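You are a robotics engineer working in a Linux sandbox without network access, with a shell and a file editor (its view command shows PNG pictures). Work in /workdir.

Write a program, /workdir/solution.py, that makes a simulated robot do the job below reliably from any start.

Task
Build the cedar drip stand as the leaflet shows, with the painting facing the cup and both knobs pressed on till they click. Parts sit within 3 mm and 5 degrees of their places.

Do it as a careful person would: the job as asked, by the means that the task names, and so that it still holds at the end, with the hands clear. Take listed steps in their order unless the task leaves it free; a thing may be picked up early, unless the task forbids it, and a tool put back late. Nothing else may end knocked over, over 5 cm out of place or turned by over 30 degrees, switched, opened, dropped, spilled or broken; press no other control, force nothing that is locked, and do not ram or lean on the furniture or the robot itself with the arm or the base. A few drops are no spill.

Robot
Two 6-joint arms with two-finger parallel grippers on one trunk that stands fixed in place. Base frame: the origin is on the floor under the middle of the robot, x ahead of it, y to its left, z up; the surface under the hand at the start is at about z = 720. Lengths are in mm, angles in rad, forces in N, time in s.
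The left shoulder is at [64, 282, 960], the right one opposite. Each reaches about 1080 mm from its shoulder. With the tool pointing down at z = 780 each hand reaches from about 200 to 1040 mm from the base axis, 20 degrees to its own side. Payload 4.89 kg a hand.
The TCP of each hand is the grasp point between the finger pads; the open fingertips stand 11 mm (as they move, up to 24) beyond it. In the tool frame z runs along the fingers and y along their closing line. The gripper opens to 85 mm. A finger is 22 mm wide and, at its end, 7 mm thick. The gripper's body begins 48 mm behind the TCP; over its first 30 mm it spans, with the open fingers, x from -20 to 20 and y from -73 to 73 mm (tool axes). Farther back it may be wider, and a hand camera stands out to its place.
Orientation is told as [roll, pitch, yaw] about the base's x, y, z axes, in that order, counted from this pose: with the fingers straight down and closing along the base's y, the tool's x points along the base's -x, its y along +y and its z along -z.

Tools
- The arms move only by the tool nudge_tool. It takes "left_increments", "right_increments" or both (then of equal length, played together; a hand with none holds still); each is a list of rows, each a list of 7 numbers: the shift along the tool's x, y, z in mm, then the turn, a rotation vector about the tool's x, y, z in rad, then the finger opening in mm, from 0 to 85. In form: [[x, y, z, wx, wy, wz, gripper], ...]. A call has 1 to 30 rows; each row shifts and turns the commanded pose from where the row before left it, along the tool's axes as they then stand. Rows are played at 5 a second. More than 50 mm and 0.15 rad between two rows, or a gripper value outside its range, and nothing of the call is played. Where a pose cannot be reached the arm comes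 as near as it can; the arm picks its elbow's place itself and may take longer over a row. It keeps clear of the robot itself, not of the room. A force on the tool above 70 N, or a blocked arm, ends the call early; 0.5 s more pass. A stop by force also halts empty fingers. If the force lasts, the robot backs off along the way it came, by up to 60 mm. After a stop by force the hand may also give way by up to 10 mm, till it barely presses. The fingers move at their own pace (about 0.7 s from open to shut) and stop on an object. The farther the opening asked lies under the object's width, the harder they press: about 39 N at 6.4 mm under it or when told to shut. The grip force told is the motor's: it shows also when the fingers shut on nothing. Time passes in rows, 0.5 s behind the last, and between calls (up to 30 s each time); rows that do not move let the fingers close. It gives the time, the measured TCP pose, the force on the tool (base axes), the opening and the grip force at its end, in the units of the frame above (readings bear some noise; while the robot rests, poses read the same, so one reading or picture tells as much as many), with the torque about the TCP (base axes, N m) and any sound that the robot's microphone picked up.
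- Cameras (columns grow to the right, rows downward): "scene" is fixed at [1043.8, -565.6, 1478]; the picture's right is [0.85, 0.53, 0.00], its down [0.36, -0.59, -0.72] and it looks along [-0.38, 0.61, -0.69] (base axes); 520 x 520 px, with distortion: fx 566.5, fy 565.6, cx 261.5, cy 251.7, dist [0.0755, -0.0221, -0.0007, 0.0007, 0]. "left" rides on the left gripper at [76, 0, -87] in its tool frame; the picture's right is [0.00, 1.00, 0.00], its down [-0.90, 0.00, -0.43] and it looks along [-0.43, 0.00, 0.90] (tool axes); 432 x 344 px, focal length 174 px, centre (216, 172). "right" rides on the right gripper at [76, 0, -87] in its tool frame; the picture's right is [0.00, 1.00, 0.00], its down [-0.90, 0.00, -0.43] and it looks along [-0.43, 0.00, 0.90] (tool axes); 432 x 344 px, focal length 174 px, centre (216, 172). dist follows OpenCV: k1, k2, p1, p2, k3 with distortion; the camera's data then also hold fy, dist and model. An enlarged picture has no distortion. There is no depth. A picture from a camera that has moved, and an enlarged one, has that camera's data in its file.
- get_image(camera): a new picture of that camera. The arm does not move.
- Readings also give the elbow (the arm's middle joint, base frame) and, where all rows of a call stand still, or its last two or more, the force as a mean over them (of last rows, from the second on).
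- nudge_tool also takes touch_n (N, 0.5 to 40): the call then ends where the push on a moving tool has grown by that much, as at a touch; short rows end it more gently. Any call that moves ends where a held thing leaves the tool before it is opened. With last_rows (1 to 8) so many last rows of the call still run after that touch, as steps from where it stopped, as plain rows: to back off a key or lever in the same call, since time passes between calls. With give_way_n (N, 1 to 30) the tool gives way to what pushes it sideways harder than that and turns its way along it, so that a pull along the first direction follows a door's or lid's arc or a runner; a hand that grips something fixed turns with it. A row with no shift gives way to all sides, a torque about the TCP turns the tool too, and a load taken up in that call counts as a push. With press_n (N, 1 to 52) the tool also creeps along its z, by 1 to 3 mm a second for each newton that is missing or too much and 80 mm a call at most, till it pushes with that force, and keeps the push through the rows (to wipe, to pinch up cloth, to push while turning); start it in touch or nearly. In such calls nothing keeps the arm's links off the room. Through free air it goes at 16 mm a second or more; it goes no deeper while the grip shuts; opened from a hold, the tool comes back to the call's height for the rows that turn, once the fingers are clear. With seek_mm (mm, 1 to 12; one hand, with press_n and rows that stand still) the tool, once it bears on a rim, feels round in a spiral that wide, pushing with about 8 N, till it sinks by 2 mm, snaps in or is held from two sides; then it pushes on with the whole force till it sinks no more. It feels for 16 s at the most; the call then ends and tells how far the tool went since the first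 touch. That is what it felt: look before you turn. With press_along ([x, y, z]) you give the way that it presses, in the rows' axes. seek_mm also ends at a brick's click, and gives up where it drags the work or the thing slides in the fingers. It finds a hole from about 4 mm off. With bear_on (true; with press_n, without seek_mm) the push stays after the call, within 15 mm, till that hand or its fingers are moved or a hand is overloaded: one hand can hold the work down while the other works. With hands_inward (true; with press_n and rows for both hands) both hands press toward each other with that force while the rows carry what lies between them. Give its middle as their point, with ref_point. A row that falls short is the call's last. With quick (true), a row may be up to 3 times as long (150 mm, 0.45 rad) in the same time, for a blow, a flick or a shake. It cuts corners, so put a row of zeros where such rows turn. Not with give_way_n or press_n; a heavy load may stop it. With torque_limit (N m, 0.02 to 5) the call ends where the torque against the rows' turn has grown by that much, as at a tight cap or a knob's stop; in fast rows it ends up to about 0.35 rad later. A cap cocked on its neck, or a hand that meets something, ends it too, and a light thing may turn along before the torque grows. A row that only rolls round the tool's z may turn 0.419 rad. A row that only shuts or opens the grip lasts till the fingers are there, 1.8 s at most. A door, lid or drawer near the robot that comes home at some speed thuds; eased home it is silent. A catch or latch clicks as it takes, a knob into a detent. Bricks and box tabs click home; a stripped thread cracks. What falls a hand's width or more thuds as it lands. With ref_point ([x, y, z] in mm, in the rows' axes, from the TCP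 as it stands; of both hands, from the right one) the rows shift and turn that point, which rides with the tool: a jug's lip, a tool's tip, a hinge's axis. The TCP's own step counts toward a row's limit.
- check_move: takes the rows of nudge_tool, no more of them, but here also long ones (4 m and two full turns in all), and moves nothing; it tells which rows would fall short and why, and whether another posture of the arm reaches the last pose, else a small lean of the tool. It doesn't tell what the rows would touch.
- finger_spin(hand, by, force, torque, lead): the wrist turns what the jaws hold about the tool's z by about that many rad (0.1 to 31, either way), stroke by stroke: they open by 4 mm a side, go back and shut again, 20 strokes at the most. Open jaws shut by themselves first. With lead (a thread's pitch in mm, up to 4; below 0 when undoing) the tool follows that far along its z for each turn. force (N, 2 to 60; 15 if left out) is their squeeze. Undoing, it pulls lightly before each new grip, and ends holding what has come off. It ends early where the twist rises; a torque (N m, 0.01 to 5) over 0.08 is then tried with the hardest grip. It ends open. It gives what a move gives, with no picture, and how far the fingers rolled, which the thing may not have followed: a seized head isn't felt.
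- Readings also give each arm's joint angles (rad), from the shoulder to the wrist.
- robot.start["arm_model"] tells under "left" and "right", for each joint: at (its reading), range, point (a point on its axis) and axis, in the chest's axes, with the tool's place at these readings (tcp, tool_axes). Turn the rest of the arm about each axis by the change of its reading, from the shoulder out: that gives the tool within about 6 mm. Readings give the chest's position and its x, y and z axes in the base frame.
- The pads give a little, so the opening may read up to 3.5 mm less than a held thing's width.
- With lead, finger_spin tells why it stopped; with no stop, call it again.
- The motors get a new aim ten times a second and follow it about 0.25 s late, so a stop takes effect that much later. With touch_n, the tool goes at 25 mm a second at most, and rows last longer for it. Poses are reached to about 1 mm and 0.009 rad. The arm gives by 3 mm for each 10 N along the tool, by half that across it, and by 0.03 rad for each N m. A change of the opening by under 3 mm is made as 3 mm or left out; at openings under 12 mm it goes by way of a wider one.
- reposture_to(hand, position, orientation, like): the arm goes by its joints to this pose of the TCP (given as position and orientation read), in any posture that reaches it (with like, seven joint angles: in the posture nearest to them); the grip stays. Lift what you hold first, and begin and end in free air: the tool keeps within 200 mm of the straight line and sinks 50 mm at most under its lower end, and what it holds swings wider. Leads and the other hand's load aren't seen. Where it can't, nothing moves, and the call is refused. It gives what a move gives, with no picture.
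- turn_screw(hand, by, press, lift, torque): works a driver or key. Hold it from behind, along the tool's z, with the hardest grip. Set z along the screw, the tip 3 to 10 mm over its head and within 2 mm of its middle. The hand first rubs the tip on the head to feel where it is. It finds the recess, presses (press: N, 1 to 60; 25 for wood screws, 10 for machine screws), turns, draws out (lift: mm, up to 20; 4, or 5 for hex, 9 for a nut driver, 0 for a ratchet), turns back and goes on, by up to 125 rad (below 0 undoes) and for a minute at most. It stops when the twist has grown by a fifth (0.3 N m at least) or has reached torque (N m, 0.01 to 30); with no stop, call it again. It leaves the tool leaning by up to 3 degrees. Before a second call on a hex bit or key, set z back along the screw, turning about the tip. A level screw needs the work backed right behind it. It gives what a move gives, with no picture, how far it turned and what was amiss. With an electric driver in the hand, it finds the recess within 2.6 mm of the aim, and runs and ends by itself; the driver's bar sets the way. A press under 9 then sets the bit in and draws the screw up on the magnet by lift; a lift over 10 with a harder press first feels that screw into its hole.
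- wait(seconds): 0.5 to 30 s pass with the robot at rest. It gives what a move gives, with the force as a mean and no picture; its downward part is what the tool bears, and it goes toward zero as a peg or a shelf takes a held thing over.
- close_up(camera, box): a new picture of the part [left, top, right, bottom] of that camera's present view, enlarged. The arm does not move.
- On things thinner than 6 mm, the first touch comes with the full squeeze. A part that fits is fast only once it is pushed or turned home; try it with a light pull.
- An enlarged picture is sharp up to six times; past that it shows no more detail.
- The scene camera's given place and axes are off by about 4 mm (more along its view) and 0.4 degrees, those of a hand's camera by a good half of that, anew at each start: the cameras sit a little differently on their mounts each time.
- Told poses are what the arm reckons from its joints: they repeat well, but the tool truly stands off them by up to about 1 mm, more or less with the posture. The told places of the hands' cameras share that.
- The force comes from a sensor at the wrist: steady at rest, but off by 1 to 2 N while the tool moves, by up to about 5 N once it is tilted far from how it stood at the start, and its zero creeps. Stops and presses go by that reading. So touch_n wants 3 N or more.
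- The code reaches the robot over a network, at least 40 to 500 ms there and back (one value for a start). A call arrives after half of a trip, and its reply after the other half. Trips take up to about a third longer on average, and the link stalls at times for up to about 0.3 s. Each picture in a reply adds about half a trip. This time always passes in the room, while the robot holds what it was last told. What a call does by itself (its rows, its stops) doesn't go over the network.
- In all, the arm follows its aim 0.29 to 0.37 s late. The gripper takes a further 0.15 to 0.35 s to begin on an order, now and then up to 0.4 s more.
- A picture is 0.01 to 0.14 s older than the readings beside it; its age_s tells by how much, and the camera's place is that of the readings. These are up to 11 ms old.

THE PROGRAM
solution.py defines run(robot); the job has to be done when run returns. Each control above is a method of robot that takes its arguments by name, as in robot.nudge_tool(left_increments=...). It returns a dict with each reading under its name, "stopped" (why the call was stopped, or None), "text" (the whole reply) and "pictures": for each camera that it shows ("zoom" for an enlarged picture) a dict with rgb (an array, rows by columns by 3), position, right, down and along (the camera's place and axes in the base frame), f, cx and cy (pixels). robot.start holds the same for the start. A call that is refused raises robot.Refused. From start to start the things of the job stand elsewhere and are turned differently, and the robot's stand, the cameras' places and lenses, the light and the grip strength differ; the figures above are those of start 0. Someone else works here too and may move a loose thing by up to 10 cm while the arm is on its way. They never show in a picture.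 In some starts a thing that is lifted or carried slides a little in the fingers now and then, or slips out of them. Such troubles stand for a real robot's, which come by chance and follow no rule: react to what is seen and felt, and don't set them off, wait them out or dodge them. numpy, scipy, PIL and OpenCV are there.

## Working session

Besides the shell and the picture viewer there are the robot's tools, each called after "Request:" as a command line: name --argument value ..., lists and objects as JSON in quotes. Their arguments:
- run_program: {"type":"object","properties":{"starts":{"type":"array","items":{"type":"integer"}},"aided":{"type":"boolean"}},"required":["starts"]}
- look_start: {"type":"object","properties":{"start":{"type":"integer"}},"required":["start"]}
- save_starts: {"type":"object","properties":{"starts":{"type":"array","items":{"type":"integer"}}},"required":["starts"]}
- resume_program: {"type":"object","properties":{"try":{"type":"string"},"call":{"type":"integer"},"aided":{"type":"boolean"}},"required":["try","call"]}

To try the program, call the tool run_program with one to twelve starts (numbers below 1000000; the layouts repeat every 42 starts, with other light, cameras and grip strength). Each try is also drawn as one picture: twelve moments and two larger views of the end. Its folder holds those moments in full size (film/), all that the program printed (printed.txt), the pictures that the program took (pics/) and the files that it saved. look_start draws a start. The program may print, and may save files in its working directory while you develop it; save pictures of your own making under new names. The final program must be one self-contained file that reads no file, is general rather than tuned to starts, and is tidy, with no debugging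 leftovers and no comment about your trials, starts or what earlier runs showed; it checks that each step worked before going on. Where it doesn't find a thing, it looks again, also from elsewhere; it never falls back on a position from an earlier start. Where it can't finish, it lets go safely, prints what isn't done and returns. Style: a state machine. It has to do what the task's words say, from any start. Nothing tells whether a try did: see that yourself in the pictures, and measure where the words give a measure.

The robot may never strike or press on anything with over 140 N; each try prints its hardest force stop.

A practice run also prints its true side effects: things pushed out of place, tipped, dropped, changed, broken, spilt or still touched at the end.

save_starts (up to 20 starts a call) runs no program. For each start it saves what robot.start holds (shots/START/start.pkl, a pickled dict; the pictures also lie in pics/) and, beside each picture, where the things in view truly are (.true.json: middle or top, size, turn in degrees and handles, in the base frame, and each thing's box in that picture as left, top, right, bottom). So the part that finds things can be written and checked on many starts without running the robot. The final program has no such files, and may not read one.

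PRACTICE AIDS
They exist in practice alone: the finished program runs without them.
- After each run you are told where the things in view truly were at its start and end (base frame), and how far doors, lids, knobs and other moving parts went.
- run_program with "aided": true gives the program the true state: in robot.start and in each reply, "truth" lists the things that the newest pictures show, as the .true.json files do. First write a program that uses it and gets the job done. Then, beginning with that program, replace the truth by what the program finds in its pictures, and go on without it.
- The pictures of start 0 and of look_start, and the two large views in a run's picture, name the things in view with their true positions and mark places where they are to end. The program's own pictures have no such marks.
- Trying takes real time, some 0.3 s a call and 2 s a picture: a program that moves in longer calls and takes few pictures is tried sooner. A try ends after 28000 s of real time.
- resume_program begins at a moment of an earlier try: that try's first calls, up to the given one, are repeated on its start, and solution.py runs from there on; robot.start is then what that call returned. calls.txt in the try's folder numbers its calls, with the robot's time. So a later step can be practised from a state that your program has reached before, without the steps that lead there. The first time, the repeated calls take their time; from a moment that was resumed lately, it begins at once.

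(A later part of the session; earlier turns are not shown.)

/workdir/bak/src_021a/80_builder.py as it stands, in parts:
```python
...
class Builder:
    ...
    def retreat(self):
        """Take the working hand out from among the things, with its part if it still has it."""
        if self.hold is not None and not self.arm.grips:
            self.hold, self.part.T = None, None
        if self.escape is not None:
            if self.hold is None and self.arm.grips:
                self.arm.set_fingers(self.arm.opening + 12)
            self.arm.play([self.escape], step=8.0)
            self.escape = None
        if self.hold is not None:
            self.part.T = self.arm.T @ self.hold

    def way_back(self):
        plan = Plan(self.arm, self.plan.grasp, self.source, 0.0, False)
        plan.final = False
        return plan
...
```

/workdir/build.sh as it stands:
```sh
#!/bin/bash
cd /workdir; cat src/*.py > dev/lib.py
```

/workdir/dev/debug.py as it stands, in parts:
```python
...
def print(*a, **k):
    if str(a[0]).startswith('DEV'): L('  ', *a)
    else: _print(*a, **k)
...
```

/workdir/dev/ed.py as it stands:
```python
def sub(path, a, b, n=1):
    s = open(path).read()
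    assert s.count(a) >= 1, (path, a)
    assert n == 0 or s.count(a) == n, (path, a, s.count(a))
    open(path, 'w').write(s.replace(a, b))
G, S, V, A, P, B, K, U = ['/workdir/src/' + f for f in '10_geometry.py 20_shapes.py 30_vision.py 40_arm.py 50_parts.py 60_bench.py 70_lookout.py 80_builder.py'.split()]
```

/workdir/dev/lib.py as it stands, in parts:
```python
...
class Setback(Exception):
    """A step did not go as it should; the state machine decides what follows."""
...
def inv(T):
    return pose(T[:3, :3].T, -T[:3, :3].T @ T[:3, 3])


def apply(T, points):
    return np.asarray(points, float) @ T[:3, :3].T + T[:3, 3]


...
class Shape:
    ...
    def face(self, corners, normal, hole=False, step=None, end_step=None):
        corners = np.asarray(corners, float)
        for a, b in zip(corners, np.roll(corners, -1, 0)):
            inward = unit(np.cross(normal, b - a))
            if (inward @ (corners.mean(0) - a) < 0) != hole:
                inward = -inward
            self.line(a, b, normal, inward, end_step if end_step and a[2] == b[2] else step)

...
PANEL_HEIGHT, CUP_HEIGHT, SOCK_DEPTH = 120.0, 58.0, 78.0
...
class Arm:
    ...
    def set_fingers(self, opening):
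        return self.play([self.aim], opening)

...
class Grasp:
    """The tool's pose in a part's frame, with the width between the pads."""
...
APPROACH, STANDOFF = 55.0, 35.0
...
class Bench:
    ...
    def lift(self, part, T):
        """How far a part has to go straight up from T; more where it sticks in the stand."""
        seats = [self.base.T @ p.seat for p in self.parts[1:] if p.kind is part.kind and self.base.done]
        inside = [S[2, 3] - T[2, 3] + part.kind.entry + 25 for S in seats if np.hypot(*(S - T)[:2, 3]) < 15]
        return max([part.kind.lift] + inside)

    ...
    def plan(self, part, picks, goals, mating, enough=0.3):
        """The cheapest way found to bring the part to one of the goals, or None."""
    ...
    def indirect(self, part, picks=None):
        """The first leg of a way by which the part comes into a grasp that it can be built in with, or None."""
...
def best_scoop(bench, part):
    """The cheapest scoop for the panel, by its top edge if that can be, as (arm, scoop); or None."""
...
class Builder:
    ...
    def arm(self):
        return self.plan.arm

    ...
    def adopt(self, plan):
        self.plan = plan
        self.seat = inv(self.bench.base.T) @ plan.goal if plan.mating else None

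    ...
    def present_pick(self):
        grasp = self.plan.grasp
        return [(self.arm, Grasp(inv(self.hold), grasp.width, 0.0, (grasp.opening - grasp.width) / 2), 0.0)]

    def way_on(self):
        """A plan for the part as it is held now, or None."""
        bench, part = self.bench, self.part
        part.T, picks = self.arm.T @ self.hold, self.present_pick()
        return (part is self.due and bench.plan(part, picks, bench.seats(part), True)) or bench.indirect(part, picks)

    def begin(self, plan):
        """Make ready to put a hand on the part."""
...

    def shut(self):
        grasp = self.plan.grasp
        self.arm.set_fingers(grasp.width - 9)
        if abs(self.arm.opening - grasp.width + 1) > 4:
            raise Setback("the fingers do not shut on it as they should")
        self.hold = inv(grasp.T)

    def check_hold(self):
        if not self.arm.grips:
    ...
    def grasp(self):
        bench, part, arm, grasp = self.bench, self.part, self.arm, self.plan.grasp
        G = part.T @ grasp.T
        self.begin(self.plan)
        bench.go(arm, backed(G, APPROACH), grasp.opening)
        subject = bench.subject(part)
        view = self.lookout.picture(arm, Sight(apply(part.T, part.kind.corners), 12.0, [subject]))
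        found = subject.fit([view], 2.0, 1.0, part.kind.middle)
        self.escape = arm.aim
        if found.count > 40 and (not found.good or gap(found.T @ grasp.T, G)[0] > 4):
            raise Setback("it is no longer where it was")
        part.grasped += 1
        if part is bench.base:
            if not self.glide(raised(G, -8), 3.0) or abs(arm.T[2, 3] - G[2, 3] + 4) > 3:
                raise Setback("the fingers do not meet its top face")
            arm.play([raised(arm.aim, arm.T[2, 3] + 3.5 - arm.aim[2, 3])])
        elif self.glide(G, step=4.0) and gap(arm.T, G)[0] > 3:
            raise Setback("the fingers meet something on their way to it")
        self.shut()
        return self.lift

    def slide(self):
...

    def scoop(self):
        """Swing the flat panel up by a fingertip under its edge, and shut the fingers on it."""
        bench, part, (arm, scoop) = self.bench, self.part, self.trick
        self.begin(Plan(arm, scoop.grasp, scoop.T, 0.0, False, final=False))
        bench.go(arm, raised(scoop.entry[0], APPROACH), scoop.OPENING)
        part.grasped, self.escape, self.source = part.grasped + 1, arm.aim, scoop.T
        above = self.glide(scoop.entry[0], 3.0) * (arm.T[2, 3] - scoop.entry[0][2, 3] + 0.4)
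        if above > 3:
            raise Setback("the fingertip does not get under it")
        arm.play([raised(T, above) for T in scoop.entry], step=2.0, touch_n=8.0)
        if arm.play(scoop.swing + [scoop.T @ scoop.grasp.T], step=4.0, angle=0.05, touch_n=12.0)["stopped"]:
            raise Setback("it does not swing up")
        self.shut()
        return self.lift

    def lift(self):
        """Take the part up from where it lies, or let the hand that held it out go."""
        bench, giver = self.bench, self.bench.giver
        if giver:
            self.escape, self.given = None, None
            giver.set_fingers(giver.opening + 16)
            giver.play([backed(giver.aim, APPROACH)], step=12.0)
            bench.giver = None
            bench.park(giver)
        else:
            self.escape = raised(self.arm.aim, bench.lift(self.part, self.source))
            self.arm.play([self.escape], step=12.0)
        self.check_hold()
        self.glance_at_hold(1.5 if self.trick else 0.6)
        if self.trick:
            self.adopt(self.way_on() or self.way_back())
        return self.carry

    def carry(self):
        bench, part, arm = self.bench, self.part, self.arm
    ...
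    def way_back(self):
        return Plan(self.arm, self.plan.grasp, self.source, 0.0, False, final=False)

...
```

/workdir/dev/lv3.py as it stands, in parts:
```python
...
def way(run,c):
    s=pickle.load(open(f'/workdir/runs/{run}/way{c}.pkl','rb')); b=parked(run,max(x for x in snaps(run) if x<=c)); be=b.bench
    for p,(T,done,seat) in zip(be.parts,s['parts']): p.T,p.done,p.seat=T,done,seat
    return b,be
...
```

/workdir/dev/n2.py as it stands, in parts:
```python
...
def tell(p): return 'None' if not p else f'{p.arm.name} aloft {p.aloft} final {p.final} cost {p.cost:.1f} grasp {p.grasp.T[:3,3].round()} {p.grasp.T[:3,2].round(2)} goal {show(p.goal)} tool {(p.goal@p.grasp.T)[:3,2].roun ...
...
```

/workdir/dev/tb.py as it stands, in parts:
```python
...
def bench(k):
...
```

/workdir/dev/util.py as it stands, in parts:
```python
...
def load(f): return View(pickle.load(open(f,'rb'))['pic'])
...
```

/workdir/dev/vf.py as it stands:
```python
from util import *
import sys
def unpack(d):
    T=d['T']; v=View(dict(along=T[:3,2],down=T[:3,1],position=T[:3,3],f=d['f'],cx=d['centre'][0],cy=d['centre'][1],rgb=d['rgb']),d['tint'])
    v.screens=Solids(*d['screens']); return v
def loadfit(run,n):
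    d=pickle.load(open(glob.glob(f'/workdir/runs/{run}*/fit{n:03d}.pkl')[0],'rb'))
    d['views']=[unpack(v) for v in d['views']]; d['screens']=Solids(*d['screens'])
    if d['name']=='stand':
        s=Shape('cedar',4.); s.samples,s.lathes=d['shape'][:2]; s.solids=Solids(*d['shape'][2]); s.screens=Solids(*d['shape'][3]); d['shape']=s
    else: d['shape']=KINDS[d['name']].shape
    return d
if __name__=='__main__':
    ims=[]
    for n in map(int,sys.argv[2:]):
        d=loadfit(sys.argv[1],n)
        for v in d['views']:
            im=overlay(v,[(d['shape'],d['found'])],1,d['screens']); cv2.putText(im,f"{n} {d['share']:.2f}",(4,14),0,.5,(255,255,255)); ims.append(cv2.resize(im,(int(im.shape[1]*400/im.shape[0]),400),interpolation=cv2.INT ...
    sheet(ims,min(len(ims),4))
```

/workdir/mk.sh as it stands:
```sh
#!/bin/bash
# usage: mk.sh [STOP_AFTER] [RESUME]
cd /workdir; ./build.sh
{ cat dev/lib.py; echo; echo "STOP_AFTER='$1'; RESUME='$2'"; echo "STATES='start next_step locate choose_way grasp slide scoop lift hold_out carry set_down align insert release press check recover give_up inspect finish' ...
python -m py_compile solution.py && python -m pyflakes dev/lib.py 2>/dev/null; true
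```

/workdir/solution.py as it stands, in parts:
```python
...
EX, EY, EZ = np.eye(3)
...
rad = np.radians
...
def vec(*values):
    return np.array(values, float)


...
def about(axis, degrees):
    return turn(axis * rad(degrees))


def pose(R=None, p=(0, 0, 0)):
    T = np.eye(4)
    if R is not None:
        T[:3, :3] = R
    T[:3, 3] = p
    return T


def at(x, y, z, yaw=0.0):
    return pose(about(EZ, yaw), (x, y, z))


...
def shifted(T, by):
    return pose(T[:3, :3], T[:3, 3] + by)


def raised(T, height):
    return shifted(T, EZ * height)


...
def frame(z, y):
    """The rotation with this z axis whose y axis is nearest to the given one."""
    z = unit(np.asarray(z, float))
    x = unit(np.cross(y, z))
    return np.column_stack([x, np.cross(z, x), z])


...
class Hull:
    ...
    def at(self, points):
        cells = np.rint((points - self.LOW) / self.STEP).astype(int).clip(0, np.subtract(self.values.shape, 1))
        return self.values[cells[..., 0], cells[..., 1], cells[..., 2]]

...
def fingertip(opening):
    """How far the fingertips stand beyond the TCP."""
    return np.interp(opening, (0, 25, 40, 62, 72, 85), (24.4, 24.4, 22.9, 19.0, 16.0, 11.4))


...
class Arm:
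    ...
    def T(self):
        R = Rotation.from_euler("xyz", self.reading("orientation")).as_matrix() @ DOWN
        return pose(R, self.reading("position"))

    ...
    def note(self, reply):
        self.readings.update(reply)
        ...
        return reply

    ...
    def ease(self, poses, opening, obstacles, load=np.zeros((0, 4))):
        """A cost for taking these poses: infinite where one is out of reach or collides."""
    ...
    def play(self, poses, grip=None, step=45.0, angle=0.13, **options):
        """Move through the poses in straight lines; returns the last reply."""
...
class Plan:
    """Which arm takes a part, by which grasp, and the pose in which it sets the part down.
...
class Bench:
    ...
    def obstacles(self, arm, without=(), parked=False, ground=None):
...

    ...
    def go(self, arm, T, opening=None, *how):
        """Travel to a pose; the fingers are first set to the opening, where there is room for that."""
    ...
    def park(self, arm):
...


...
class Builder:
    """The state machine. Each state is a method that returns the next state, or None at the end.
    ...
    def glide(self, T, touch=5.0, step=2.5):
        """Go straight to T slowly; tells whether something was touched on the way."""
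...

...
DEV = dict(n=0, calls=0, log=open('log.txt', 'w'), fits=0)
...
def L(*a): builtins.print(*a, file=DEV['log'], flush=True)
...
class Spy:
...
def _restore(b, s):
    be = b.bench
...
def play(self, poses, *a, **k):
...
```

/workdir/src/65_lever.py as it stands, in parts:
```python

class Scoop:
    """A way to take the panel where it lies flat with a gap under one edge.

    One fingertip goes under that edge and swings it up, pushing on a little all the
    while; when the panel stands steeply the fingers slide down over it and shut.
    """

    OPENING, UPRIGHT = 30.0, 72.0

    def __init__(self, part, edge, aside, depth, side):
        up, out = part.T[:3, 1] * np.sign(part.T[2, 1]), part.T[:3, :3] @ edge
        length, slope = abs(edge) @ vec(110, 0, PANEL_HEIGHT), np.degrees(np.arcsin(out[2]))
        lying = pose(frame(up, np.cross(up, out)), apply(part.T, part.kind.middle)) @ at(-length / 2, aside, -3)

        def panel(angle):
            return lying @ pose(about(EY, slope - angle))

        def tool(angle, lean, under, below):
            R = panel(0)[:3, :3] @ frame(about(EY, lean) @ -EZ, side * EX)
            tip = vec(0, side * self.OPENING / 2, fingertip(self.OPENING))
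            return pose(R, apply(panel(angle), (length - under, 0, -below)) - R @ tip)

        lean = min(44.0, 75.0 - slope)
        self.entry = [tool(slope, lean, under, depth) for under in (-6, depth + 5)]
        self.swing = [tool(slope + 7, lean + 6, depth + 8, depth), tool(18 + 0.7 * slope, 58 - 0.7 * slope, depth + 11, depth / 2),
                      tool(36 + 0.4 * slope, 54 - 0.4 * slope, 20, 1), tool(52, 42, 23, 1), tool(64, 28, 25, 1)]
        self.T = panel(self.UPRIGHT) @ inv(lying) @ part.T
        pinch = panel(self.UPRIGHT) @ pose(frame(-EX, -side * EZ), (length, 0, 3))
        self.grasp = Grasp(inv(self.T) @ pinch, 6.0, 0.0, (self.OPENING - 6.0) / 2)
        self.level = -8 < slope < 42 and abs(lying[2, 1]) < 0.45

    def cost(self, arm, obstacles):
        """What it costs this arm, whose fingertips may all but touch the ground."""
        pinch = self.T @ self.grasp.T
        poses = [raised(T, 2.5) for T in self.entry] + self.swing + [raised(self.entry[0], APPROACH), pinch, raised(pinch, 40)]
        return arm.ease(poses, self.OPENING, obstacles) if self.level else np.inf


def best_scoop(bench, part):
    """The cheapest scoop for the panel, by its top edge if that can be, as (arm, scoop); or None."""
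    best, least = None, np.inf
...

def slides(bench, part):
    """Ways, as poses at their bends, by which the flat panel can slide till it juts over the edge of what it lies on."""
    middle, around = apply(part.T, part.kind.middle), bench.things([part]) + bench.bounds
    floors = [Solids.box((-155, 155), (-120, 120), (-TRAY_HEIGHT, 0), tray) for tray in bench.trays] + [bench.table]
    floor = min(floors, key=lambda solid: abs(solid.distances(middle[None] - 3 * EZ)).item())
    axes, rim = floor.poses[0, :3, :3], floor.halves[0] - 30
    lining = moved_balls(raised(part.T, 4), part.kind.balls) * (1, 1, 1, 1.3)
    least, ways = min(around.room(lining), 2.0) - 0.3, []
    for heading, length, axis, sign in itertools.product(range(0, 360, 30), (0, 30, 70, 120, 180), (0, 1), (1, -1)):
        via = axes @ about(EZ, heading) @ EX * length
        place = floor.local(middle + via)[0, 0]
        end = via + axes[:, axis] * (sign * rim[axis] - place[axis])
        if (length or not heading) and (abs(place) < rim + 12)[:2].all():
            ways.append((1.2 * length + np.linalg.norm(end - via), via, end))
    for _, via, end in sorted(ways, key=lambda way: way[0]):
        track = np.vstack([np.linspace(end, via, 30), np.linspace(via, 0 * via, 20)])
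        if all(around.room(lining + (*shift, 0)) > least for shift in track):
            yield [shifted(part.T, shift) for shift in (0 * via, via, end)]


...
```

Request:
resume_program --try "021_start1" --call 145 --aided true

```text
start 1: the program ran to its end; ended at 577 s after 63 calls; force stops 0; side effects: none; picture: runs/025_start1/film.png
truly, at the start (base frame, mm): cedar stand base middle [719.0, 74.0, 732.0], turned 105.0 degrees; grooved post middle [714.0, -245.0, 756.0], turned 91.0 degrees; grooved post middle [713.0, -182.0, 756.0], turned 91.0 degrees; painted panel middle [641.0, -94.0, 788.0], turned -179.0 degrees; little blue cup middle [580.0, 465.0, 753.0], turned -83.0 degrees; cedar top board middle [765.0, 327.0, 747.0], turned 91.0 degrees; new coffee sock middle [605.0, 286.0, 786.0], turned -179.0 degrees; dark knob middle [738.0, -107.0, 740.0], turned -163.0 degrees; dark knob middle [852.0, 52.0, 732.0], turned -17.0 degrees; sock board middle [695.0, 326.0, 769.0], turned 91.0 degrees; post board middle [702.0, -164.0, 735.0], turned 91.0 degrees; drip stand leaflet middle [447.0, 78.0, 853.0], turned 91.0 degrees
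truly, at the end (base frame, mm): cedar stand base middle [669.0, 81.0, 732.0], turned -134.0 degrees; grooved post middle [640.0, 22.0, 824.0], turned 46.0 degrees; grooved post middle [726.0, 112.0, 824.0], turned -135.0 degrees; painted panel middle [549.0, 9.0, 768.0], turned 20.0 degrees; little blue cup middle [580.0, 465.0, 753.0], turned -83.0 degrees; cedar top board middle [765.0, 327.0, 747.0], turned 91.0 degrees; new coffee sock middle [605.0, 286.0, 786.0], turned -179.0 degrees; dark knob middle [739.0, -112.0, 740.0], turned -90.0 degrees; dark knob middle [852.0, 52.0, 732.0], turned -17.0 degrees
truly, parts that move: corn mill crank turns from 0 (shut) to 360 (open) degrees: -0 at the start, -0 to -0 on the way, -0 at the end
setback with the panel: it has slipped out of the fingers
setback with the panel: no grasp is found for it
not done: panel, cup, top board, first knob, second knob, sock
```

```bash
cd /workdir; cat > dev/st.sh <<'E'
#!/bin/bash
grep "^==\|SETBACK\|HARNESS\|TRUE painted\|    at\|plan\|ABAND" /workdir/runs/$1/log.txt | grep -v "^== next_step\|^== locate\|^== recover" | cut -c1-${2:-190}
E
chmod +x dev/st.sh; dev/st.sh 024_start4; echo; dev/st.sh 023_start2; dev/st.sh 025_start1
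```

```text
    at [ 689.7 -246.8  727.1] yaw -178.4 z [0. 0. 1.]
== choose_way [panel] call 148 cpu 4
    plan right cost 0.00 final True mating True grasp [  0.   0. 120.] z [ 0.  0. -1.] x [ 1. -0.  0.] goal [728.9 -84.7 740. ] yaw -136.8 z [0. 0. 1.]
== grasp [panel] call 148 cpu 4
== lift [panel] call 153 cpu 4
== carry [panel] call 155 cpu 5
   HARNESS opens at row 1 of 19
!! SETBACK it has slipped out of the fingers
    at [ 674.4 -248.1  727.3] yaw -178.3 z [0. 0. 1.]
== choose_way [panel] call 177 cpu 26
    plan right cost 0.00 final True mating True grasp [  0.   0. 120.] z [ 0.  0. -1.] x [ 1. -0.  0.] goal [728.9 -84.7 740. ] yaw -136.8 z [0. 0. 1.]
== grasp [panel] call 177 cpu 26
      TRUE painted panel [675.0, -248.0, 788.0] -178.0 0
== lift [panel] call 182 cpu 26
== carry [panel] call 184 cpu 26
   HARNESS opens at row 8 of 20
!! SETBACK it has slipped out of the fingers
    at [ 689.7 -174.3  743.1] yaw -172.0 z [ 0.14 -0.99 -0.  ]
== choose_way [panel] call 206 cpu 48
    plan right cost 0.00 final True mating True grasp [  0.   0. 120.] z [ 0.  0. -1.] x [ 1. -0.  0.] goal [728.9 -84.7 740. ] yaw -136.8 z [0. 0. 1.]
== scoop [panel] call 206 cpu 48
      TRUE painted panel [698.0, -228.0, 743.0] -173.0 90
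      TRUE painted panel [697.0, -221.0, 743.0] -173.0 90
!! SETBACK the fingers do not shut on it as they should
    at [ 689.7 -161.   743.5] yaw -173.1 z [ 0.12 -0.99 -0.  ]
== choose_way [panel] call 236 cpu 56
    plan right cost 0.00 final False mating False grasp [ 16.  -0. 120.] z [ 0. -0. -1.] x [ 1. -0.  0.] goal [ 689.3 -171.5  741. ] yaw -172.0 z [ 0.05 -0.31  0.95]
== scoop [panel] call 236 cpu 56
      TRUE painted panel [696.0, -217.0, 743.0] -173.0 90
      TRUE painted panel [695.0, -210.0, 743.0] -173.0 90
!! SETBACK the fingers do not shut on it as they should
    at [ 687.3 -149.7  743.3] yaw -172.9 z [ 0.12 -0.99 -0.  ]
== choose_way [panel] call 266 cpu 63
    plan right cost 0.00 final False mating False grasp [  0.   0. 120.] z [ 0.  0. -1.] x [ 1. -0. -0.] goal [ 689.4 -158.2  741.4] yaw -173.1 z [ 0.03 -0.31  0.95]
== scoop [panel] call 266 cpu 64
      TRUE painted panel [694.0, -209.0, 745.0] -175.0 88
      TRUE painted panel [687.0, -186.0, 791.0] 176.0 35
      TRUE painted panel [686.0, -176.0, 796.0] 170.0 24
      TRUE painted panel [686.0, -168.0, 799.0] -175.0 18
== lift [panel] call 273 cpu 64
== carry [panel] call 275 cpu 64
   HARNESS opens at row 0 of 15
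!! SETBACK it has slipped out of the fingers
    at [ 685.9 -161.6  743.1] yaw -174.6 z [ 0.09 -1.   -0.  ]
== choose_way [panel] call 297 cpu 83
    plan right cost 0.14 final True mating True grasp [ 21.   0. 121.] z [ 0.09 -0.01 -1.  ] x [ 1.   -0.01  0.09] goal [728.9 -84.7 740. ] yaw -136.8 z [0. 0. 1.]
== scoop [panel] call 297 cpu 83
      TRUE painted panel [691.0, -218.0, 743.0] -175.0 90
      TRUE painted panel [690.0, -210.0, 743.0] -175.0 90
!! SETBACK the fingers do not shut on it as they should
    at [ 684.3 -149.5  743.2] yaw -174.6 z [ 0.09 -1.   -0.01]
== choose_way [panel] call 327 cpu 90
    plan right cost 0.00 final False mating False grasp [  0.  -0. 120.] z [-0.  0. -1.] x [ 1. -0. -0.] goal [ 685.6 -158.7  741. ] yaw -174.6 z [ 0.03 -0.31  0.95]
== scoop [panel] call 327 cpu 90
      TRUE painted panel [690.0, -207.0, 743.0] -175.0 90
      TRUE painted panel [687.0, -184.0, 791.0] -179.0 35
      TRUE painted panel [686.0, -173.0, 796.0] 179.0 23
      TRUE painted panel [686.0, -168.0, 798.0] -175.0 17
== lift [panel] call 334 cpu 90
== carry [panel] call 336 cpu 91
== align [panel] call 337 cpu 91
== carry [panel] call 343 cpu 95
== align [panel] call 344 cpu 95
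== insert [panel] call 354 cpu 100
== release [panel] call 363 cpu 100
== check [panel] call 365 cpu 100

    at [ 717.7 -292.   727.6] yaw 179.2 z [ 0. -0.  1.]
== choose_way [panel] call 120 cpu 3
    plan right cost 0.00 final True mating True grasp [  0.   0. 120.] z [ 0.  0. -1.] x [ 1. -0.  0.] goal [ 763.2 -133.7  740. ] yaw -141.5 z [0. 0. 1.]
== grasp [panel] call 120 cpu 3
== lift [panel] call 125 cpu 4
== carry [panel] call 127 cpu 4
   HARNESS opens at row 4 of 19
!! SETBACK it has slipped out of the fingers
    at [ 696.3 -191.5  816.6] yaw -7.6 z [-0.09 -0.68 -0.72]
== choose_way [panel] call 147 cpu 21
    plan right cost 3.72 final False mating False grasp [-47.  -0.  -1.] z [0. 0. 1.] x [-1.  0.  0.] goal [ 923.6 -163.   974.4] yaw 150.0 z [ 0.41  0.71 -0.57]
== grasp [panel] call 147 cpu 22
      TRUE painted panel [691.0, -232.0, 773.0] 172.0 44
== lift [panel] call 153 cpu 23
== carry [panel] call 155 cpu 23
   HARNESS opens at row 21 of 30
!! SETBACK it has slipped out of the fingers
    at [ 836.  -106.4  748. ] yaw 89.1 z [ 0.98 -0.01 -0.21]
== choose_way [panel] call 179 cpu 44
!! SETBACK no grasp is found for it
    at [ 835.6 -106.2  748.2] yaw 89.1 z [ 0.98 -0.01 -0.21]
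== choose_way [panel] call 199 cpu 51
!! SETBACK no grasp is found for it
== give_up [panel] call 199 cpu 52
    at [640.3 -94.4 728.2] yaw -179.3 z [0. 0. 1.]
== choose_way [panel] call 152 cpu 4
    plan left cost 0.00 final True mating True grasp [  0.   0. 120.] z [ 0.  0. -1.] x [-1.  0.  0.] goal [683.6  67.  740. ] yaw -134.2 z [0. 0. 1.]
== grasp [panel] call 152 cpu 4
== lift [panel] call 158 cpu 4
== carry [panel] call 160 cpu 4
   HARNESS opens at row 8 of 18
!! SETBACK it has slipped out of the fingers
    at [538.7  65.9 783.8] yaw 19.5 z [ 0.16 -0.95 -0.25]
== choose_way [panel] call 183 cpu 22
!! SETBACK no grasp is found for it
    at [538.9  66.2 783.2] yaw 19.6 z [ 0.16 -0.95 -0.26]
== choose_way [panel] call 207 cpu 30
!! SETBACK no grasp is found for it
== give_up [panel] call 207 cpu 30
```

```bash
cd /workdir; awk '/^== scoop/{f=1} /^== recover|^== carry/{f=0} f' runs/024_start4/log.txt | grep -v "TRUE [^p]" | cut -c1-210 | head -48; ls runs/024_start4/pics | sed -n 1,400p | tr '\n' ' ' | cut -c1-1500; cd dev; cat > lv4.py <<'E'
from lv3 import *
for c in (206,236,266,297,327):
    b,be=way('024_start4',c); part=be.parts[3]; arm,sc=best_scoop(be,part)
    print(c,arm.name,[ (apply(inv(part.T),apply(T,[(0,15,24),(0,-15,24)]))).round(1).tolist() for T in sc.entry[1:]], sc.entry[1][:3,2].round(2))
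E
python lv4.py
```

```text
== scoop [panel] call 206 cpu 48
  207 t=576.7 nudge r n=1  p=[ 749.8 -356.7  813.1] F=[1.2 0.4 0.5] o=30.0  
  208 t=581.6 nudge r n=20  p=[ 692.5 -307.2  815.8] F=[ 0.2 -0.4  0.6] o=30.0  
  209 t=586.8 nudge r n=22 {'touch_n': 3.0} p=[ 692.2 -306.9  762.2] F=[-0.6 -0.6  0.9] o=30.0  
  210 t=589.6 nudge r n=10 {'touch_n': 8.0} p=[ 689.6 -289.6  762.3] F=[-0.4 -0.8  0.6] o=30.4  
      TRUE painted panel [698.0, -228.0, 743.0] -173.0 90
  211 t=596.4 nudge r n=30 {'touch_n': 12.0} p=[ 682.5 -233.3  847.7] F=[-0.3 -0.7  0.3] o=30.0  
      TRUE painted panel [697.0, -221.0, 743.0] -173.0 90
  212 t=599.1 nudge r n=9 {'touch_n': 12.0} p=[ 678.9 -209.7  856.3] F=[-0.7 -0.2  0.3] o=30.0  
  213 t=600.5 nudge r n=1  p=[ 678.9 -210.   856.2] F=[-0.6 -0.6  0.6] o=0.0  
!! SETBACK the fingers do not shut on it as they should
== scoop [panel] call 236 cpu 56
  237 t=662.8 nudge r n=1  p=[ 765.6 -173.8  863.4] F=[ 1.5 -0.2 -0.2] o=30.0  
  238 t=667.6 nudge r n=20  p=[ 705.6 -292.5  817.1] F=[ 0.1 -0.3  0.3] o=30.0  
  239 t=673.1 nudge r n=23 {'touch_n': 3.0} p=[ 705.1 -293.5  761.8] F=[0.  0.1 0.8] o=30.0  
  240 t=675.9 nudge r n=10 {'touch_n': 8.0} p=[ 703.5 -276.2  762.2] F=[ 0.  -0.6  1.1] o=30.0  
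      TRUE painted panel [696.0, -217.0, 743.0] -173.0 90
  241 t=682.7 nudge r n=30 {'touch_n': 12.0} p=[ 696.8 -220.3  846.5] F=[-0.4 -0.1 -0.1] o=30.0  
      TRUE painted panel [695.0, -210.0, 743.0] -173.0 90
  242 t=685.3 nudge r n=9 {'touch_n': 12.0} p=[ 693.5 -197.3  855. ] F=[ 0.  -0.4 -0.3] o=30.0  
  243 t=686.9 nudge r n=1  p=[ 693.5 -197.2  855.1] F=[ 0.2 -0.2 -0.3] o=0.0  
!! SETBACK the fingers do not shut on it as they should
== scoop [panel] call 266 cpu 64
  267 t=745.1 nudge r n=1  p=[ 738.3 -169.4  879.7] F=[-0.2 -0.8  0.5] o=30.4  
  268 t=749.1 nudge r n=16  p=[ 669.5 -285.   816.5] F=[-0.2 -0.4  0.9] o=30.0  
  269 t=754.4 nudge r n=22 {'touch_n': 3.0} p=[ 669.5 -284.2  762.2] F=[ 0.1 -0.3  0.8] o=30.0  
  270 t=757.2 nudge r n=10 {'touch_n': 8.0} p=[ 667.7 -267.4  762.1] F=[ 0.  -0.6  0.9] o=30.4  
      TRUE painted panel [694.0, -209.0, 745.0] -175.0 88
  271 t=764.0 nudge r n=30 {'touch_n': 12.0} p=[ 660.4 -212.   847.3] F=[ 0.1 -0.3  0.3] o=30.4  
      TRUE painted panel [687.0, -186.0, 791.0] 176.0 35
  272 t=766.6 nudge r n=9 {'touch_n': 12.0} p=[ 657.8 -187.7  856. ] F=[-1.1 -0.1  0.7] o=30.4  
      TRUE painted panel [686.0, -176.0, 796.0] 170.0 24
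  273 t=768.3 nudge r n=1  p=[ 657.8 -188.2  855.8] F=[-0.8 -2.3  0.2] o=6.1  
      TRUE painted panel [686.0, -168.0, 799.0] -175.0 18
== lift [panel] call 273 cpu 64
  274 t=769.7 nudge r n=3  p=[ 657.5 -188.3  890.6] F=[ 0.6 -0.8 -0.5] o=6.1  
   fit#29 panel views 1 share 0.69 n 91 moved [ 0.53 -0.12  0.05] [ 0.32 -0.25  0.33] 0.0s
   fit#30 panel views 1 share 0.84 n 100 moved [12.98 -0.17 -2.01] [0.37 5.35 0.66] 0.2s
== scoop [panel] call 297 cpu 83
  298 t=839.4 nudge r n=1  p=[ 783.4 -222.5  861.6] F=[-0.1 -0.9 -0.9] o=29.6  
  299 t=844.2 nudge r n=20  p=[ 698.3 -292.7  816.6] F=[-0.2 -0.4  0.3] o=29.6  
  300 t=849.6 nudge r n=23 {'touch_n': 3.0} p=[ 698.7 -293.3  760.8] F=[-0.1  0.   0.3] o=29.6  
  301 t=852.4 nudge r n=10 {'touch_n': 8.0} p=[ 696.6 -276.5  760.9] F=[-0.3 -1.   0.5] o=29.6  
      TRUE painted panel [691.0, -218.0, 743.0] -175.0 90
  302 t=859.2 nudge r n=30 {'touch_n': 12.0} p=[ 691.7 -219.7  846.8] F=[ 0.2 -0.5 -0.2] o=29.6  
      TRUE painted panel [690.0, -210.0, 743.0] -175.0 90
  303 t=861.8 nudge r n=9 {'touch_n': 12.0} p=[ 689.8 -196.5  855.5] F=[ 0.  -0.9 -0.5] o=29.6  
  304 t=863.5 nudge r n=1  p=[ 689.8 -196.5  855.5] F=[ 0.1 -1.1 -0.2] o=0.0  
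170_zoom.json 170_zoom.png 173_zoom.json 173_zoom.png 175_zoom.json 175_zoom.png 179_zoom.json 179_zoom.png 182_zoom.json 182_zoom.png 186_zoom.json 186_zoom.png 193_left.json 193_left.png 195_left.json 195_left.png 197_left.json 197_left.png 201_right.json 201_right.png 203_right.json 203_right.png 205_right.json 205_right.png 209_zoom.json 209_zoom.png 211_zoom.json 211_zoom.png 214_zoom.json 214_zoom.png 218_zoom.json 218_zoom.png 225_left.json 225_left.png 227_left.json 227_left.png 229_left.json 229_left.png 232_right.json 232_right.png 235_right.json 235_right.png 237_right.json 237_right.png 241_zoom.json 241_zoom.png 243_zoom.json 243_zoom.png 258_left.json 258_left.png 260_left.json 260_left.png 262_left.json 262_left.png 266_right.json 266_right.png 268_right.json 268_right.png 270_right.json 270_right.png 273_zoom.json 273_zoom.png 275_zoom.json 275_zoom.png 290_left.json 290_left.png 293_left.json 293_left.png 295_left.json 295_left.png 298_right.json 298_right.png 300_right.json 300_right.png 302_right.json 302_right.png 305_zoom.json 305_zoom.png 307_zoom.json 307_zoom.png 317_zoom.json 317_zoom.png 323_left.json 323_left.png 326_left.json 326_left.png 328_left.json 328_left.png 331_right.json 331_right.png 333_right.json 333_right.png 335_right.json 335_right.png 339_zoom.json 339_zoom.png 341_zoom.json 341_zoom.png 356_left.json 356_left.png 358_left.json 358_left.png 360_left.json 360_left.png 363_right.json 363_right.png 365_right.json 365_right.png 367_righ
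206 right [[[16.0, -11.7, 87.3], [16.0, 9.1, 108.9]]] [-0.1   0.69 -0.72]
236 right [[[0.0, -11.7, 87.3], [0.0, 9.1, 108.9]]] [-0.08  0.69 -0.72]
266 right [[[34.0, -11.7, 87.3], [34.0, 9.1, 108.9]]] [-0.09  0.69 -0.72]
297 right [[[-0.0, -11.7, 87.3], [0.0, 9.1, 108.9]]] [-0.07  0.69 -0.72]
327 right [[[16.0, -11.6, 87.2], [16.0, 9.1, 108.9]]] [-0.06  0.69 -0.72]
```

```bash
cd /workdir; ls runs/024_start4 | grep "snap\|way" | tr '\n' ' '; grep -n "^20[0-9]\|^ *20[0-9] " runs/024_start4/calls.txt | head; head -3 runs/024_start4/calls.txt | cut -c1-200; tail -2 runs/024_start4/calls.txt | cut -c1-200; grep -n "^==" runs/024_start4/log.txt | sed -n 12,22p
```

```text
snap141.pkl snap173.pkl snap202.pkl snap232.pkl snap262.pkl snap293.pkl snap323.pkl snap370.pkl way148.pkl way177.pkl way206.pkl way236.pkl way266.pkl way297.pkl way327.pkl 200:200 536.8 s nudge_tool
201:201 536.9 s get_image
202:202 541.7 s nudge_tool
203:203 567.7 s nudge_tool
204:204 567.8 s close_up
205:205 572.9 s nudge_tool
206:206 573.1 s close_up
207:207 576.7 s nudge_tool
208:208 581.6 s nudge_tool
209:209 586.8 s nudge_tool
1 1.1 s nudge_tool
2 2.1 s nudge_tool
3 4.8 s nudge_tool
369 1042.0 s nudge_tool
370 1042.1 s close_up
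59:== lift [panel] call 182 cpu 26
63:== carry [panel] call 184 cpu 26
67:== recover [panel] call 185 cpu 26
82:== next_step [panel] call 202 cpu 33
83:== locate [panel] call 202 cpu 33
89:== choose_way [panel] call 206 cpu 48
91:== scoop [panel] call 206 cpu 48
102:== recover [panel] call 213 cpu 48
119:== next_step [panel] call 232 cpu 54
120:== locate [panel] call 232 cpu 54
126:== choose_way [panel] call 236 cpu 56
```

```bash
cd /workdir; cat > dev/exp5.py <<'E'

def experiment(b):
    be = b.bench; part = b.part = be.parts[3]; arm = be.arms[1]; b.plan = Plan(arm, None, None, 0, False)
    be.park(be.arms[0]); obs = be.obstacles(arm, [part]); T0 = part.T; c0 = None
    def true():
        t = next(t for t in arm.readings['truth'] if t['name'] == 'painted panel'); return np.array(t['centre']), t['tilt']
    for lean, below in ((66, 4), (60, 4), (54, 4), (48, 4)):
        up, out = part.T[:3, 1] * np.sign(part.T[2, 1]), part.T[:3, 2]; ok = None
        for aside, side in itertools.product((0, 16, -16, 34, -34), (1, -1)):
            lying = pose(frame(up, np.cross(up, out)), apply(part.T, part.kind.middle)) @ at(-60, aside, -3)
            def tool(under, rise=0.):
                R = lying[:3, :3] @ frame(about(EY, lean) @ -EZ, side * EX)
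                return pose(R, apply(lying, (120 - under, 0, rise - below)) - R @ vec(0, side * 15, fingertip(30)))
            u = below * np.tan(rad(lean))
            if arm.ease([raised(tool(-6), 2.5), raised(tool(u), 2.5), tool(-6, 55)], 30., obs) < np.inf: ok = aside; break
        L('lean', lean, 'aside', ok)
        if ok is None: continue
        be.go(arm, tool(-6, 40), 30.); b.glide(tool(-6), 3.); c0 = true()[0]; L('  before', *true())
        arm.play([tool(u + 1.5)], step=2.); L('  entered', *true())
        for rise in (4, 8, 14, 22):
            arm.play([tool(u + 1.5 + rise / 7, rise)], step=2.); L('  rise', rise, *true())
        arm.play([tool(u + 1.5), tool(-6), tool(-6, 40)], step=3.); L('  after', *true())
        part.T = shifted(part.T, (true()[0] - c0) * (1, 1, 0))
def run(robot):
    spy = Spy(robot); s = pickle.load(open(RESUME, 'rb')); spy.start = s['start']; DEV['calls'] = s['calls']
    b = Builder(spy); b.bench.arms[0].note(robot.wait(seconds=0.5)); DEV['calls'] += 1; _restore(b, s)
    try: experiment(b)
    except Exception: L(traceback.format_exc()); print(traceback.format_exc()[-600:])
E
./mk.sh "" /workdir/runs/024_start4/way206.pkl; cat dev/exp5.py >> solution.py
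```

```text
(no output)
```

Request:
resume_program --try "024_start4" --call 206 --aided true

```text
start 4: the program ran to its end; ended at 641 s after 28 calls; force stops 0; side effects: none; picture: runs/026_start4/film.png
truly, at the start (base frame, mm): cedar stand base middle [752.0, -72.0, 732.0], turned 101.0 degrees; grooved post middle [764.0, -397.0, 756.0], turned 91.0 degrees; grooved post middle [763.0, -334.0, 756.0], turned 91.0 degrees; painted panel middle [690.0, -247.0, 788.0], turned -179.0 degrees; little blue cup middle [582.0, 391.0, 749.0], turned -146.0 degrees; cedar top board middle [810.0, 176.0, 747.0], turned 91.0 degrees; new coffee sock middle [651.0, 133.0, 786.0], turned -179.0 degrees; dark knob middle [805.0, -244.0, 744.0], turned 91.0 degrees; dark knob middle [927.0, -14.0, 732.0], turned -92.0 degrees; post board middle [752.0, -316.0, 735.0], turned 91.0 degrees; sock board middle [740.0, 174.0, 769.0], turned 91.0 degrees; drip stand leaflet middle [495.0, -77.0, 853.0], turned 91.0 degrees; white collecting cup middle [435.0, -545.0, 745.0], turned 90.0 degrees
truly, at the end (base frame, mm): cedar stand base middle [716.0, -70.0, 732.0], turned -137.0 degrees; grooved post middle [775.0, -43.0, 824.0], turned -138.0 degrees; grooved post middle [685.0, -128.0, 824.0], turned 43.0 degrees; painted panel middle [694.0, -218.0, 743.0], turned -173.0 degrees; little blue cup middle [582.0, 391.0, 749.0], turned -146.0 degrees; cedar top board middle [810.0, 176.0, 747.0], turned 91.0 degrees; new coffee sock middle [651.0, 133.0, 786.0], turned -179.0 degrees; dark knob middle [805.0, -244.0, 744.0], turned 91.0 degrees; dark knob middle [927.0, -14.0, 732.0], turned -92.0 degrees; post board middle [752.0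, -316.0, 735.0], turned 91.0 degrees; drip stand leaflet middle [495.0, -77.0, 853.0], turned 91.0 degrees; white collecting cup middle [435.0, -545.0, 745.0], turned 90.0 degrees
truly, parts that move: corn mill crank turns from 0 (shut) to 360 (open) degrees: -0 at the start, -0 to -0 on the way, -0 at the end
```

```bash
cd /workdir; grep -v nudge runs/026_start4/log.txt
```

```text
lean 66 aside None
lean 60 aside 34
  before [ 698. -234.  743.] 90
  entered [ 698. -233.  743.] 90
  rise 4 [ 697. -232.  745.] 88
  rise 8 [ 697. -232.  746.] 87
  rise 14 [ 697. -231.  748.] 84
  rise 22 [ 696. -230.  751.] 81
  after [ 696. -230.  743.] 90
lean 54 aside -16
  before [ 696. -230.  743.] 90
  entered [ 696. -229.  743.] 90
  rise 4 [ 695. -228.  745.] 88
  rise 8 [ 695. -228.  747.] 86
  rise 14 [ 695. -226.  749.] 84
  rise 22 [ 695. -225.  753.] 80
  after [ 695. -224.  743.] 90
lean 48 aside 0
  before [ 695. -224.  743.] 90
  entered [ 695. -224.  743.] 90
  rise 4 [ 694. -222.  744.] 89
  rise 8 [ 694. -218.  743.] 90
  rise 14 [ 694. -218.  743.] 90
  rise 22 [ 694. -218.  743.] 90
  after [ 694. -218.  743.] 90
```

```bash
cd /workdir/dev; python lv3.py 023_start2 179 | cut -c1-170 | awk 'NR<=4 || NR%2==1'; python lv3.py 025_start1 183 | cut -c1-170| awk 'NR<=4 || NR%2==1'; python - <<'E'
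import cv2,glob,numpy as np
ims=[]
for r in ('023_start2','025_start1'):
    im=cv2.imread(f'/workdir/runs/{r}/film.png'); ims.append(im[600:1000,120:520])
for r,n in (('023_start2',-1),('025_start1',-1)):
    f=sorted(glob.glob(f'/workdir/runs/{r}/pics/*zoom.png'))[n]; im=cv2.imread(f); ims.append(cv2.resize(im,(502,400)))
cv2.imwrite('/workdir/dev/pics/m.png',np.hstack(ims))
E
```

```text
[ 836.04 -106.44  747.96] yaw 89.11 z [ 97.78  -1.46 -20.92] [[ 57. -43.  28.]
 [174. -45.   3.]
 [ 59.  67.  28.]
 [176.  65.   3.]]
[0. 0. 1.] 0 1 False ['0:reach', '0:reach']
[0. 0. 1.] -34 1 False ['0:reach', '0:reach']
[0. 0. 1.] 34 1 False ['0:reach', '0:reach']
[1. 0. 0.] 0 1 True ['0:reach', '0:reach']
[1. 0. 0.] -34 1 True ['0:reach', '0:reach']
[1. 0. 0.] 34 1 True ['5:reach', '0:reach']
[-1. -0. -0.] 0 1 True ['0:reach', '0:reach']
[-1. -0. -0.] -34 1 True ['0:reach', '0:reach']
[-1. -0. -0.] 34 1 True ['0:reach', '0:reach']
[-0. -0. -1.] 0 1 True ['0:-35 solid13[-231, 2, 132] link', '0:-42 solid13[-231, 2, 132] link']
[-0. -0. -1.] -34 1 True ['0:-36 solid13[-231, 2, 132] link', '0:-41 solid13[-231, 2, 132] link']
[-0. -0. -1.] 34 1 True ['0:-34 solid24[-66, -55, 99] link', '0:-43 solid13[-231, 2, 132] link']
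[538.67  65.89 783.85] yaw 19.49 z [ 16.18 -95.35 -25.42] [[-203.  -31.   94.]
 [-183. -145.   63.]
 [-116.    0.   34.]
 [ -96. -114.    3.]]
[0. 0. 1.] 0 1 False ['0:reach', '0:-5 solid4[-148, -247, 19] pad']
[0. 0. 1.] -34 1 False ['0:reach', '0:-5 solid13[-231, -3, 132] pad']
[0. 0. 1.] 34 1 False ['0:reach', '0:-10 solid9[-58, -176, 13] hand']
[1. 0. 0.] 0 1 False ['0:-26 solid23[-59, -61, 100] hand', '0:-26 solid23[-59, -61, 100] hand']
[1. 0. 0.] -34 1 False ['0:-13 solid16[-29, 0, 10] hand', '0:-13 solid16[-29, 0, 10] hand']
[1. 0. 0.] 34 1 False ['0:-19 solid25[-59, -44, 100] hand', '0:-19 solid25[-59, -44, 100] hand']
[-1. -0. -0.] 0 1 True ['0:-62 solid13[-231, -3, 132] link', '0:-40 solid14[-287, -4, 65] hand']
[-1. -0. -0.] -34 1 True ['0:-54 solid13[-231, -3, 132] link', '0:-37 solid13[-231, -3, 132] link']
[-1. -0. -0.] 34 1 True ['0:-62 solid13[-231, -3, 132] link', '0:-44 solid14[-287, -4, 65] hand']
[-0. -0. -1.] 0 1 False ['2:-16 solid13[-231, -3, 132] link', '5:-17 solid23[-59, -61, 100] hand']
[-0. -0. -1.] -34 1 False ['4:-8 solid23[-59, -61, 100] pad', '0:reach']
[-0. -0. -1.] 34 1 False ['0:-13 solid13[-231, -3, 132] link', '0:-8 solid13[-231, -3, 132] pad']
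```

View /workdir/dev/pics/m.png

```text
The path /workdir/dev/pics/m.png does not exist. Please provide a valid path.
```

```bash
cd /workdir/dev; grep -n "m.png" util.py vf.py | head -3; mkdir -p pics; python - <<'E'
import cv2,glob,numpy as np
ims=[]
for r in ('023_start2','025_start1'):
    im=cv2.imread(f'/workdir/runs/{r}/film.png'); ims.append(im[600:1000,120:520])
for r,n in (('023_start2',-1),('025_start1',-1)):
    f=sorted(glob.glob(f'/workdir/runs/{r}/pics/*zoom.png'))[n]; im=cv2.imread(f); ims.append(cv2.resize(im,(502,400)))
cv2.imwrite('/workdir/pics/m.png',np.hstack(ims))
E
```

```text
util.py:13:def sheet(ims,n,out='/workdir/pics/m.png'):
```

View /workdir/pics/m.png

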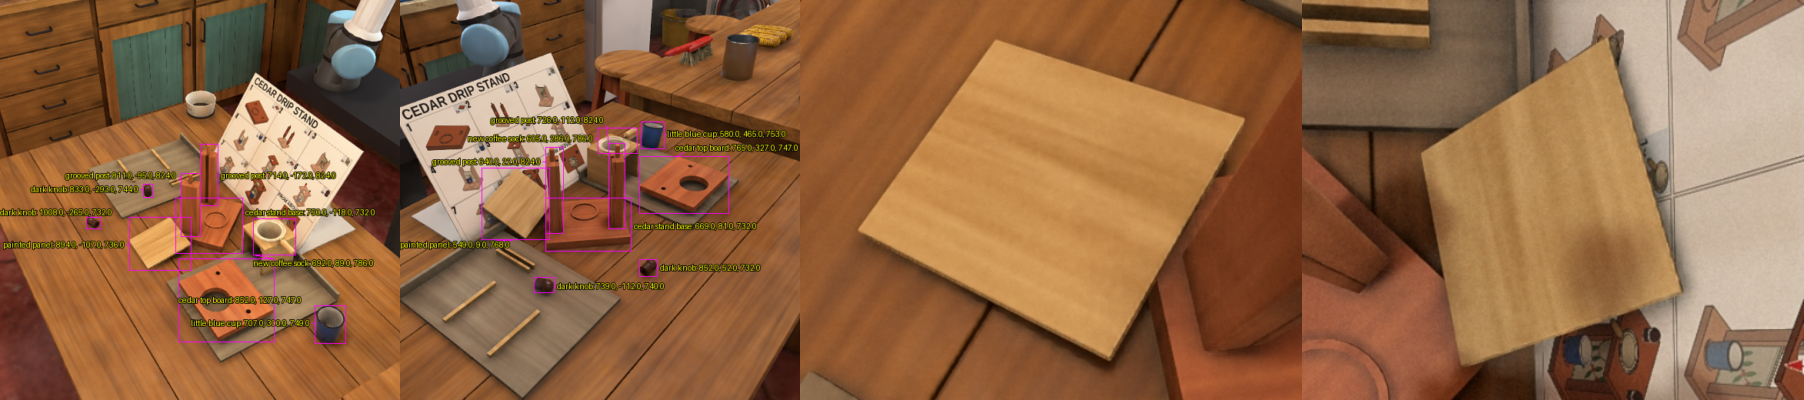

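```bash
cd /workdir/dev; cat > /tmp/e1.py <<'E'
from ed import *
W='/workdir/src/65_lever.py'
s=open(W).read()
i=s.index('def slides')
s='''

class Scoop:
    """A way to take the panel where it lies flat with a gap under an edge.

    One pad goes slantwise under that edge, its tip `below` the panel, and the other fingertip
    comes onto the face. As the shut hand rises, the panel swings in between the pads.
    """

    def __init__(self, part, edge, aside, skew, slant, below, side):
        up, out = part.T[:3, 1] * np.sign(part.T[2, 1]), part.T[:3, :3] @ edge
        half, sin, cos = abs(edge) @ vec(55, 0, PANEL_HEIGHT / 2), np.sin(rad(slant)), np.cos(rad(slant))
        rim = pose(frame(up, np.cross(up, out)), apply(part.T, part.kind.middle)) @ at(half, aside, -3)
        R, depth = frame(about(EZ, skew) @ -EX, side * EZ), below / sin - 11 * abs(np.sin(rad(skew)))

        def tool(opening):
            return pose(R, vec(-depth, 0, opening / 2) - R[:, 2] * fingertip(opening))

        self.opening, self.swing = (6 + below) / cos + 4, 2 * half * sin
        G = rim @ pose(about(EY, -slant)) @ tool(self.opening)
        self.entry = [shifted(G, out * by) for by in (below * cos / sin + 5, -2)]
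        self.grasp = Grasp(inv(part.T) @ rim @ tool(6.0), 6.0, 0.0, 8.0)

    def cost(self, arm, obstacles):
        """What it costs this arm, whose fingertips may all but touch the ground."""
        start, end = self.entry
        poses = [raised(end, 2.5), raised(start, 2.5), raised(start, APPROACH), raised(end, self.swing + 35)]
        return arm.ease(poses, self.opening, obstacles)


def best_scoop(bench, part):
    """The surest scoop for the panel, as (arm, scoop); or None."""
    best, least, options = None, np.inf, []
    ground = bench.table if part.T[1, 3] < bench.middle[1, 3] - 400 else bench.bounds
    obstacles = {arm: bench.obstacles(arm, [part], True, ground) for arm in bench.arms}
    for aside, skew, slant, below in itertools.product(range(-44, 45, 22), range(-48, 49, 16), (20, 32, 42, 52), (12, 8, 5, 3)):
        overlap = below / np.sin(rad(slant)) - abs(skew) / 8
        if 3.5 < overlap < 25:
            options.append((12 / overlap + (slant / 42) ** 4 + (aside / 60) ** 2, aside, skew, slant, below))
    for (doubt, *how), edge, side in itertools.product(sorted(options), (EZ, EX, -EX, -EZ), (1, -1)):
        if doubt > least:
            break
        scoop = Scoop(part, edge, *how, side)
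        for arm in bench.arms:
            cost = doubt + scoop.cost(arm, obstacles[arm])
            if cost < least:
                best, least = (arm, scoop), cost
    return best


'''+s[i:]
open(W,'w').write(s)
s=open(U).read()
i,j=s.index('    def scoop(self):'),s.index('    def lift(self):')
s=s[:i]+'''    def scoop(self):
        """Get a pad under the flat panel's edge and shut the fingers on it."""
        bench, part, (arm, scoop) = self.bench, self.part, self.trick
        start, end = scoop.entry
        self.begin(Plan(arm, scoop.grasp, part.T, 0.0, False, final=False))
        bench.go(arm, raised(start, APPROACH), scoop.opening)
        part.grasped, self.escape = part.grasped + 1, arm.aim
        above = self.glide(start, 3.0) * (arm.T[2, 3] - start[2, 3] + 0.4)
        if above > 3:
            raise Setback("the fingertip does not get under it")
        arm.play([raised(start, above), raised(end, above)], step=2.0, touch_n=8.0)
        arm.set_fingers(0.0)
        self.hold = inv(scoop.grasp.T)
        self.source = raised(arm.aim @ self.hold, scoop.swing)
        arm.play([raised(arm.aim, scoop.swing)], step=3.0, touch_n=15.0)
        return self.lift

'''+s[j:]
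open(U,'w').write(s)
sub(U,'''            self.adopt(self.way_on() or self.way_back())
        return self.carry

    def carry''','''            self.part.T = self.arm.T @ self.hold
            self.adopt(bench.indirect(self.part, self.present_pick()) or self.way_on() or self.way_back())
        return self.carry

    def carry''')
sub(U,'''    def shut(self):
        grasp = self.plan.grasp
        self.arm.set_fingers(grasp.width - 9)
        if abs(self.arm.opening - grasp.width + 1) > 4:
            raise Setback("the fingers do not shut on it as they should")
        self.hold = inv(grasp.T)

''','')
sub(U,'''        self.shut()
        return self.lift
''','''        arm.set_fingers(grasp.width - 9)
        if abs(arm.opening - grasp.width + 1) > 4:
            raise Setback("the fingers do not shut on it as they should")
        self.hold = inv(grasp.T)
        return self.lift
''')
E
PYTHONPATH=. python /tmp/e1.py; cd ..; ./build.sh; cd dev; cat > lv4.py <<'E'
from lv3 import *
_i=Scoop.__init__
def init(s,part,*a): _i(s,part,*a); s.how=a
Scoop.__init__=init
def tell2(r): return r and f'{r[0].name} {r[1].how} z {r[1].entry[1][:3,2].round(2)}'
if __name__=='__main__':
  for run,c in (('022_start6',185),('023_start2',179),('025_start1',183),('024_start4',206),('024_start4',297)):
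    b,be=way(run,c); part=be.parts[3]; t=time.time(); r=best_scoop(be,part); print(run,round(time.time()-t,1),tell2(r))
    if r:
        arm,sc=r; part.T=raised(sc.entry[1]@inv(sc.grasp.T),sc.swing+35); t=time.time(); p=be.indirect(part,[(arm,sc.grasp,0.)]); print('    ',round(time.time()-t,1),tell(p))
E
python lv4.py
```

```text
022_start6 1.8 right (array([0., 0., 1.]), 44, 16, 20, 5, 1) z [-0.27  0.8  -0.54]
     1.7 right aloft True final False cost 0.0 grasp [ 51.   0. 132.] [-0.28 -0.   -0.96] goal [975.62  72.35 913.69] yaw 146.57 z [-22.65 -86.97  43.85] tool [ 0.41  0.71 -0.57]
023_start2 1.1 right (array([-1., -0., -0.]), -22, -32, 32, 12, -1) z [ 0.44  0.71 -0.55]
     1.2 right aloft True final False cost 0.0 grasp [-59.  -0.  25.] [ 0.85 -0.    0.53] goal [ 904.26 -108.36  979.08] yaw 88.46 z [ 73.15 -20.19 -65.13] tool [ 0.41  0.71 -0.57]
025_start1 0.7 right (array([-0., -0., -1.]), -22, 0, 32, 12, -1) z [-0.18 -0.75 -0.64]
     1.6 right aloft True final False cost 0.0 grasp [22.  0. -2.] [0. 0. 1.] goal [843.39  41.05 974.41] yaw 131.68 z [ 40.96  70.94 -57.36] tool [ 0.41  0.71 -0.57]
024_start4 2.4 right (array([0., 0., 1.]), 22, 0, 32, 5, 1) z [-0.12  0.84 -0.53]
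     1.8 right aloft True final False cost 0.0 grasp [-22.  -0. 135.] [ 0. -0. -1.] goal [939.44 -22.83 905.59] yaw -48.32 z [-40.96 -70.94  57.36] tool [ 0.41  0.71 -0.57]
024_start4 2.2 right (array([0., 0., 1.]), -22, 0, 32, 5, 1) z [-0.08  0.85 -0.53]
     1.7 right aloft True final False cost 0.0 grasp [ 22.  -0. 135.] [-0. -0. -1.] goal [939.44 -22.83 905.59] yaw -30.00 z [-40.96 -70.94  57.36] tool [ 0.41  0.71 -0.57]
```

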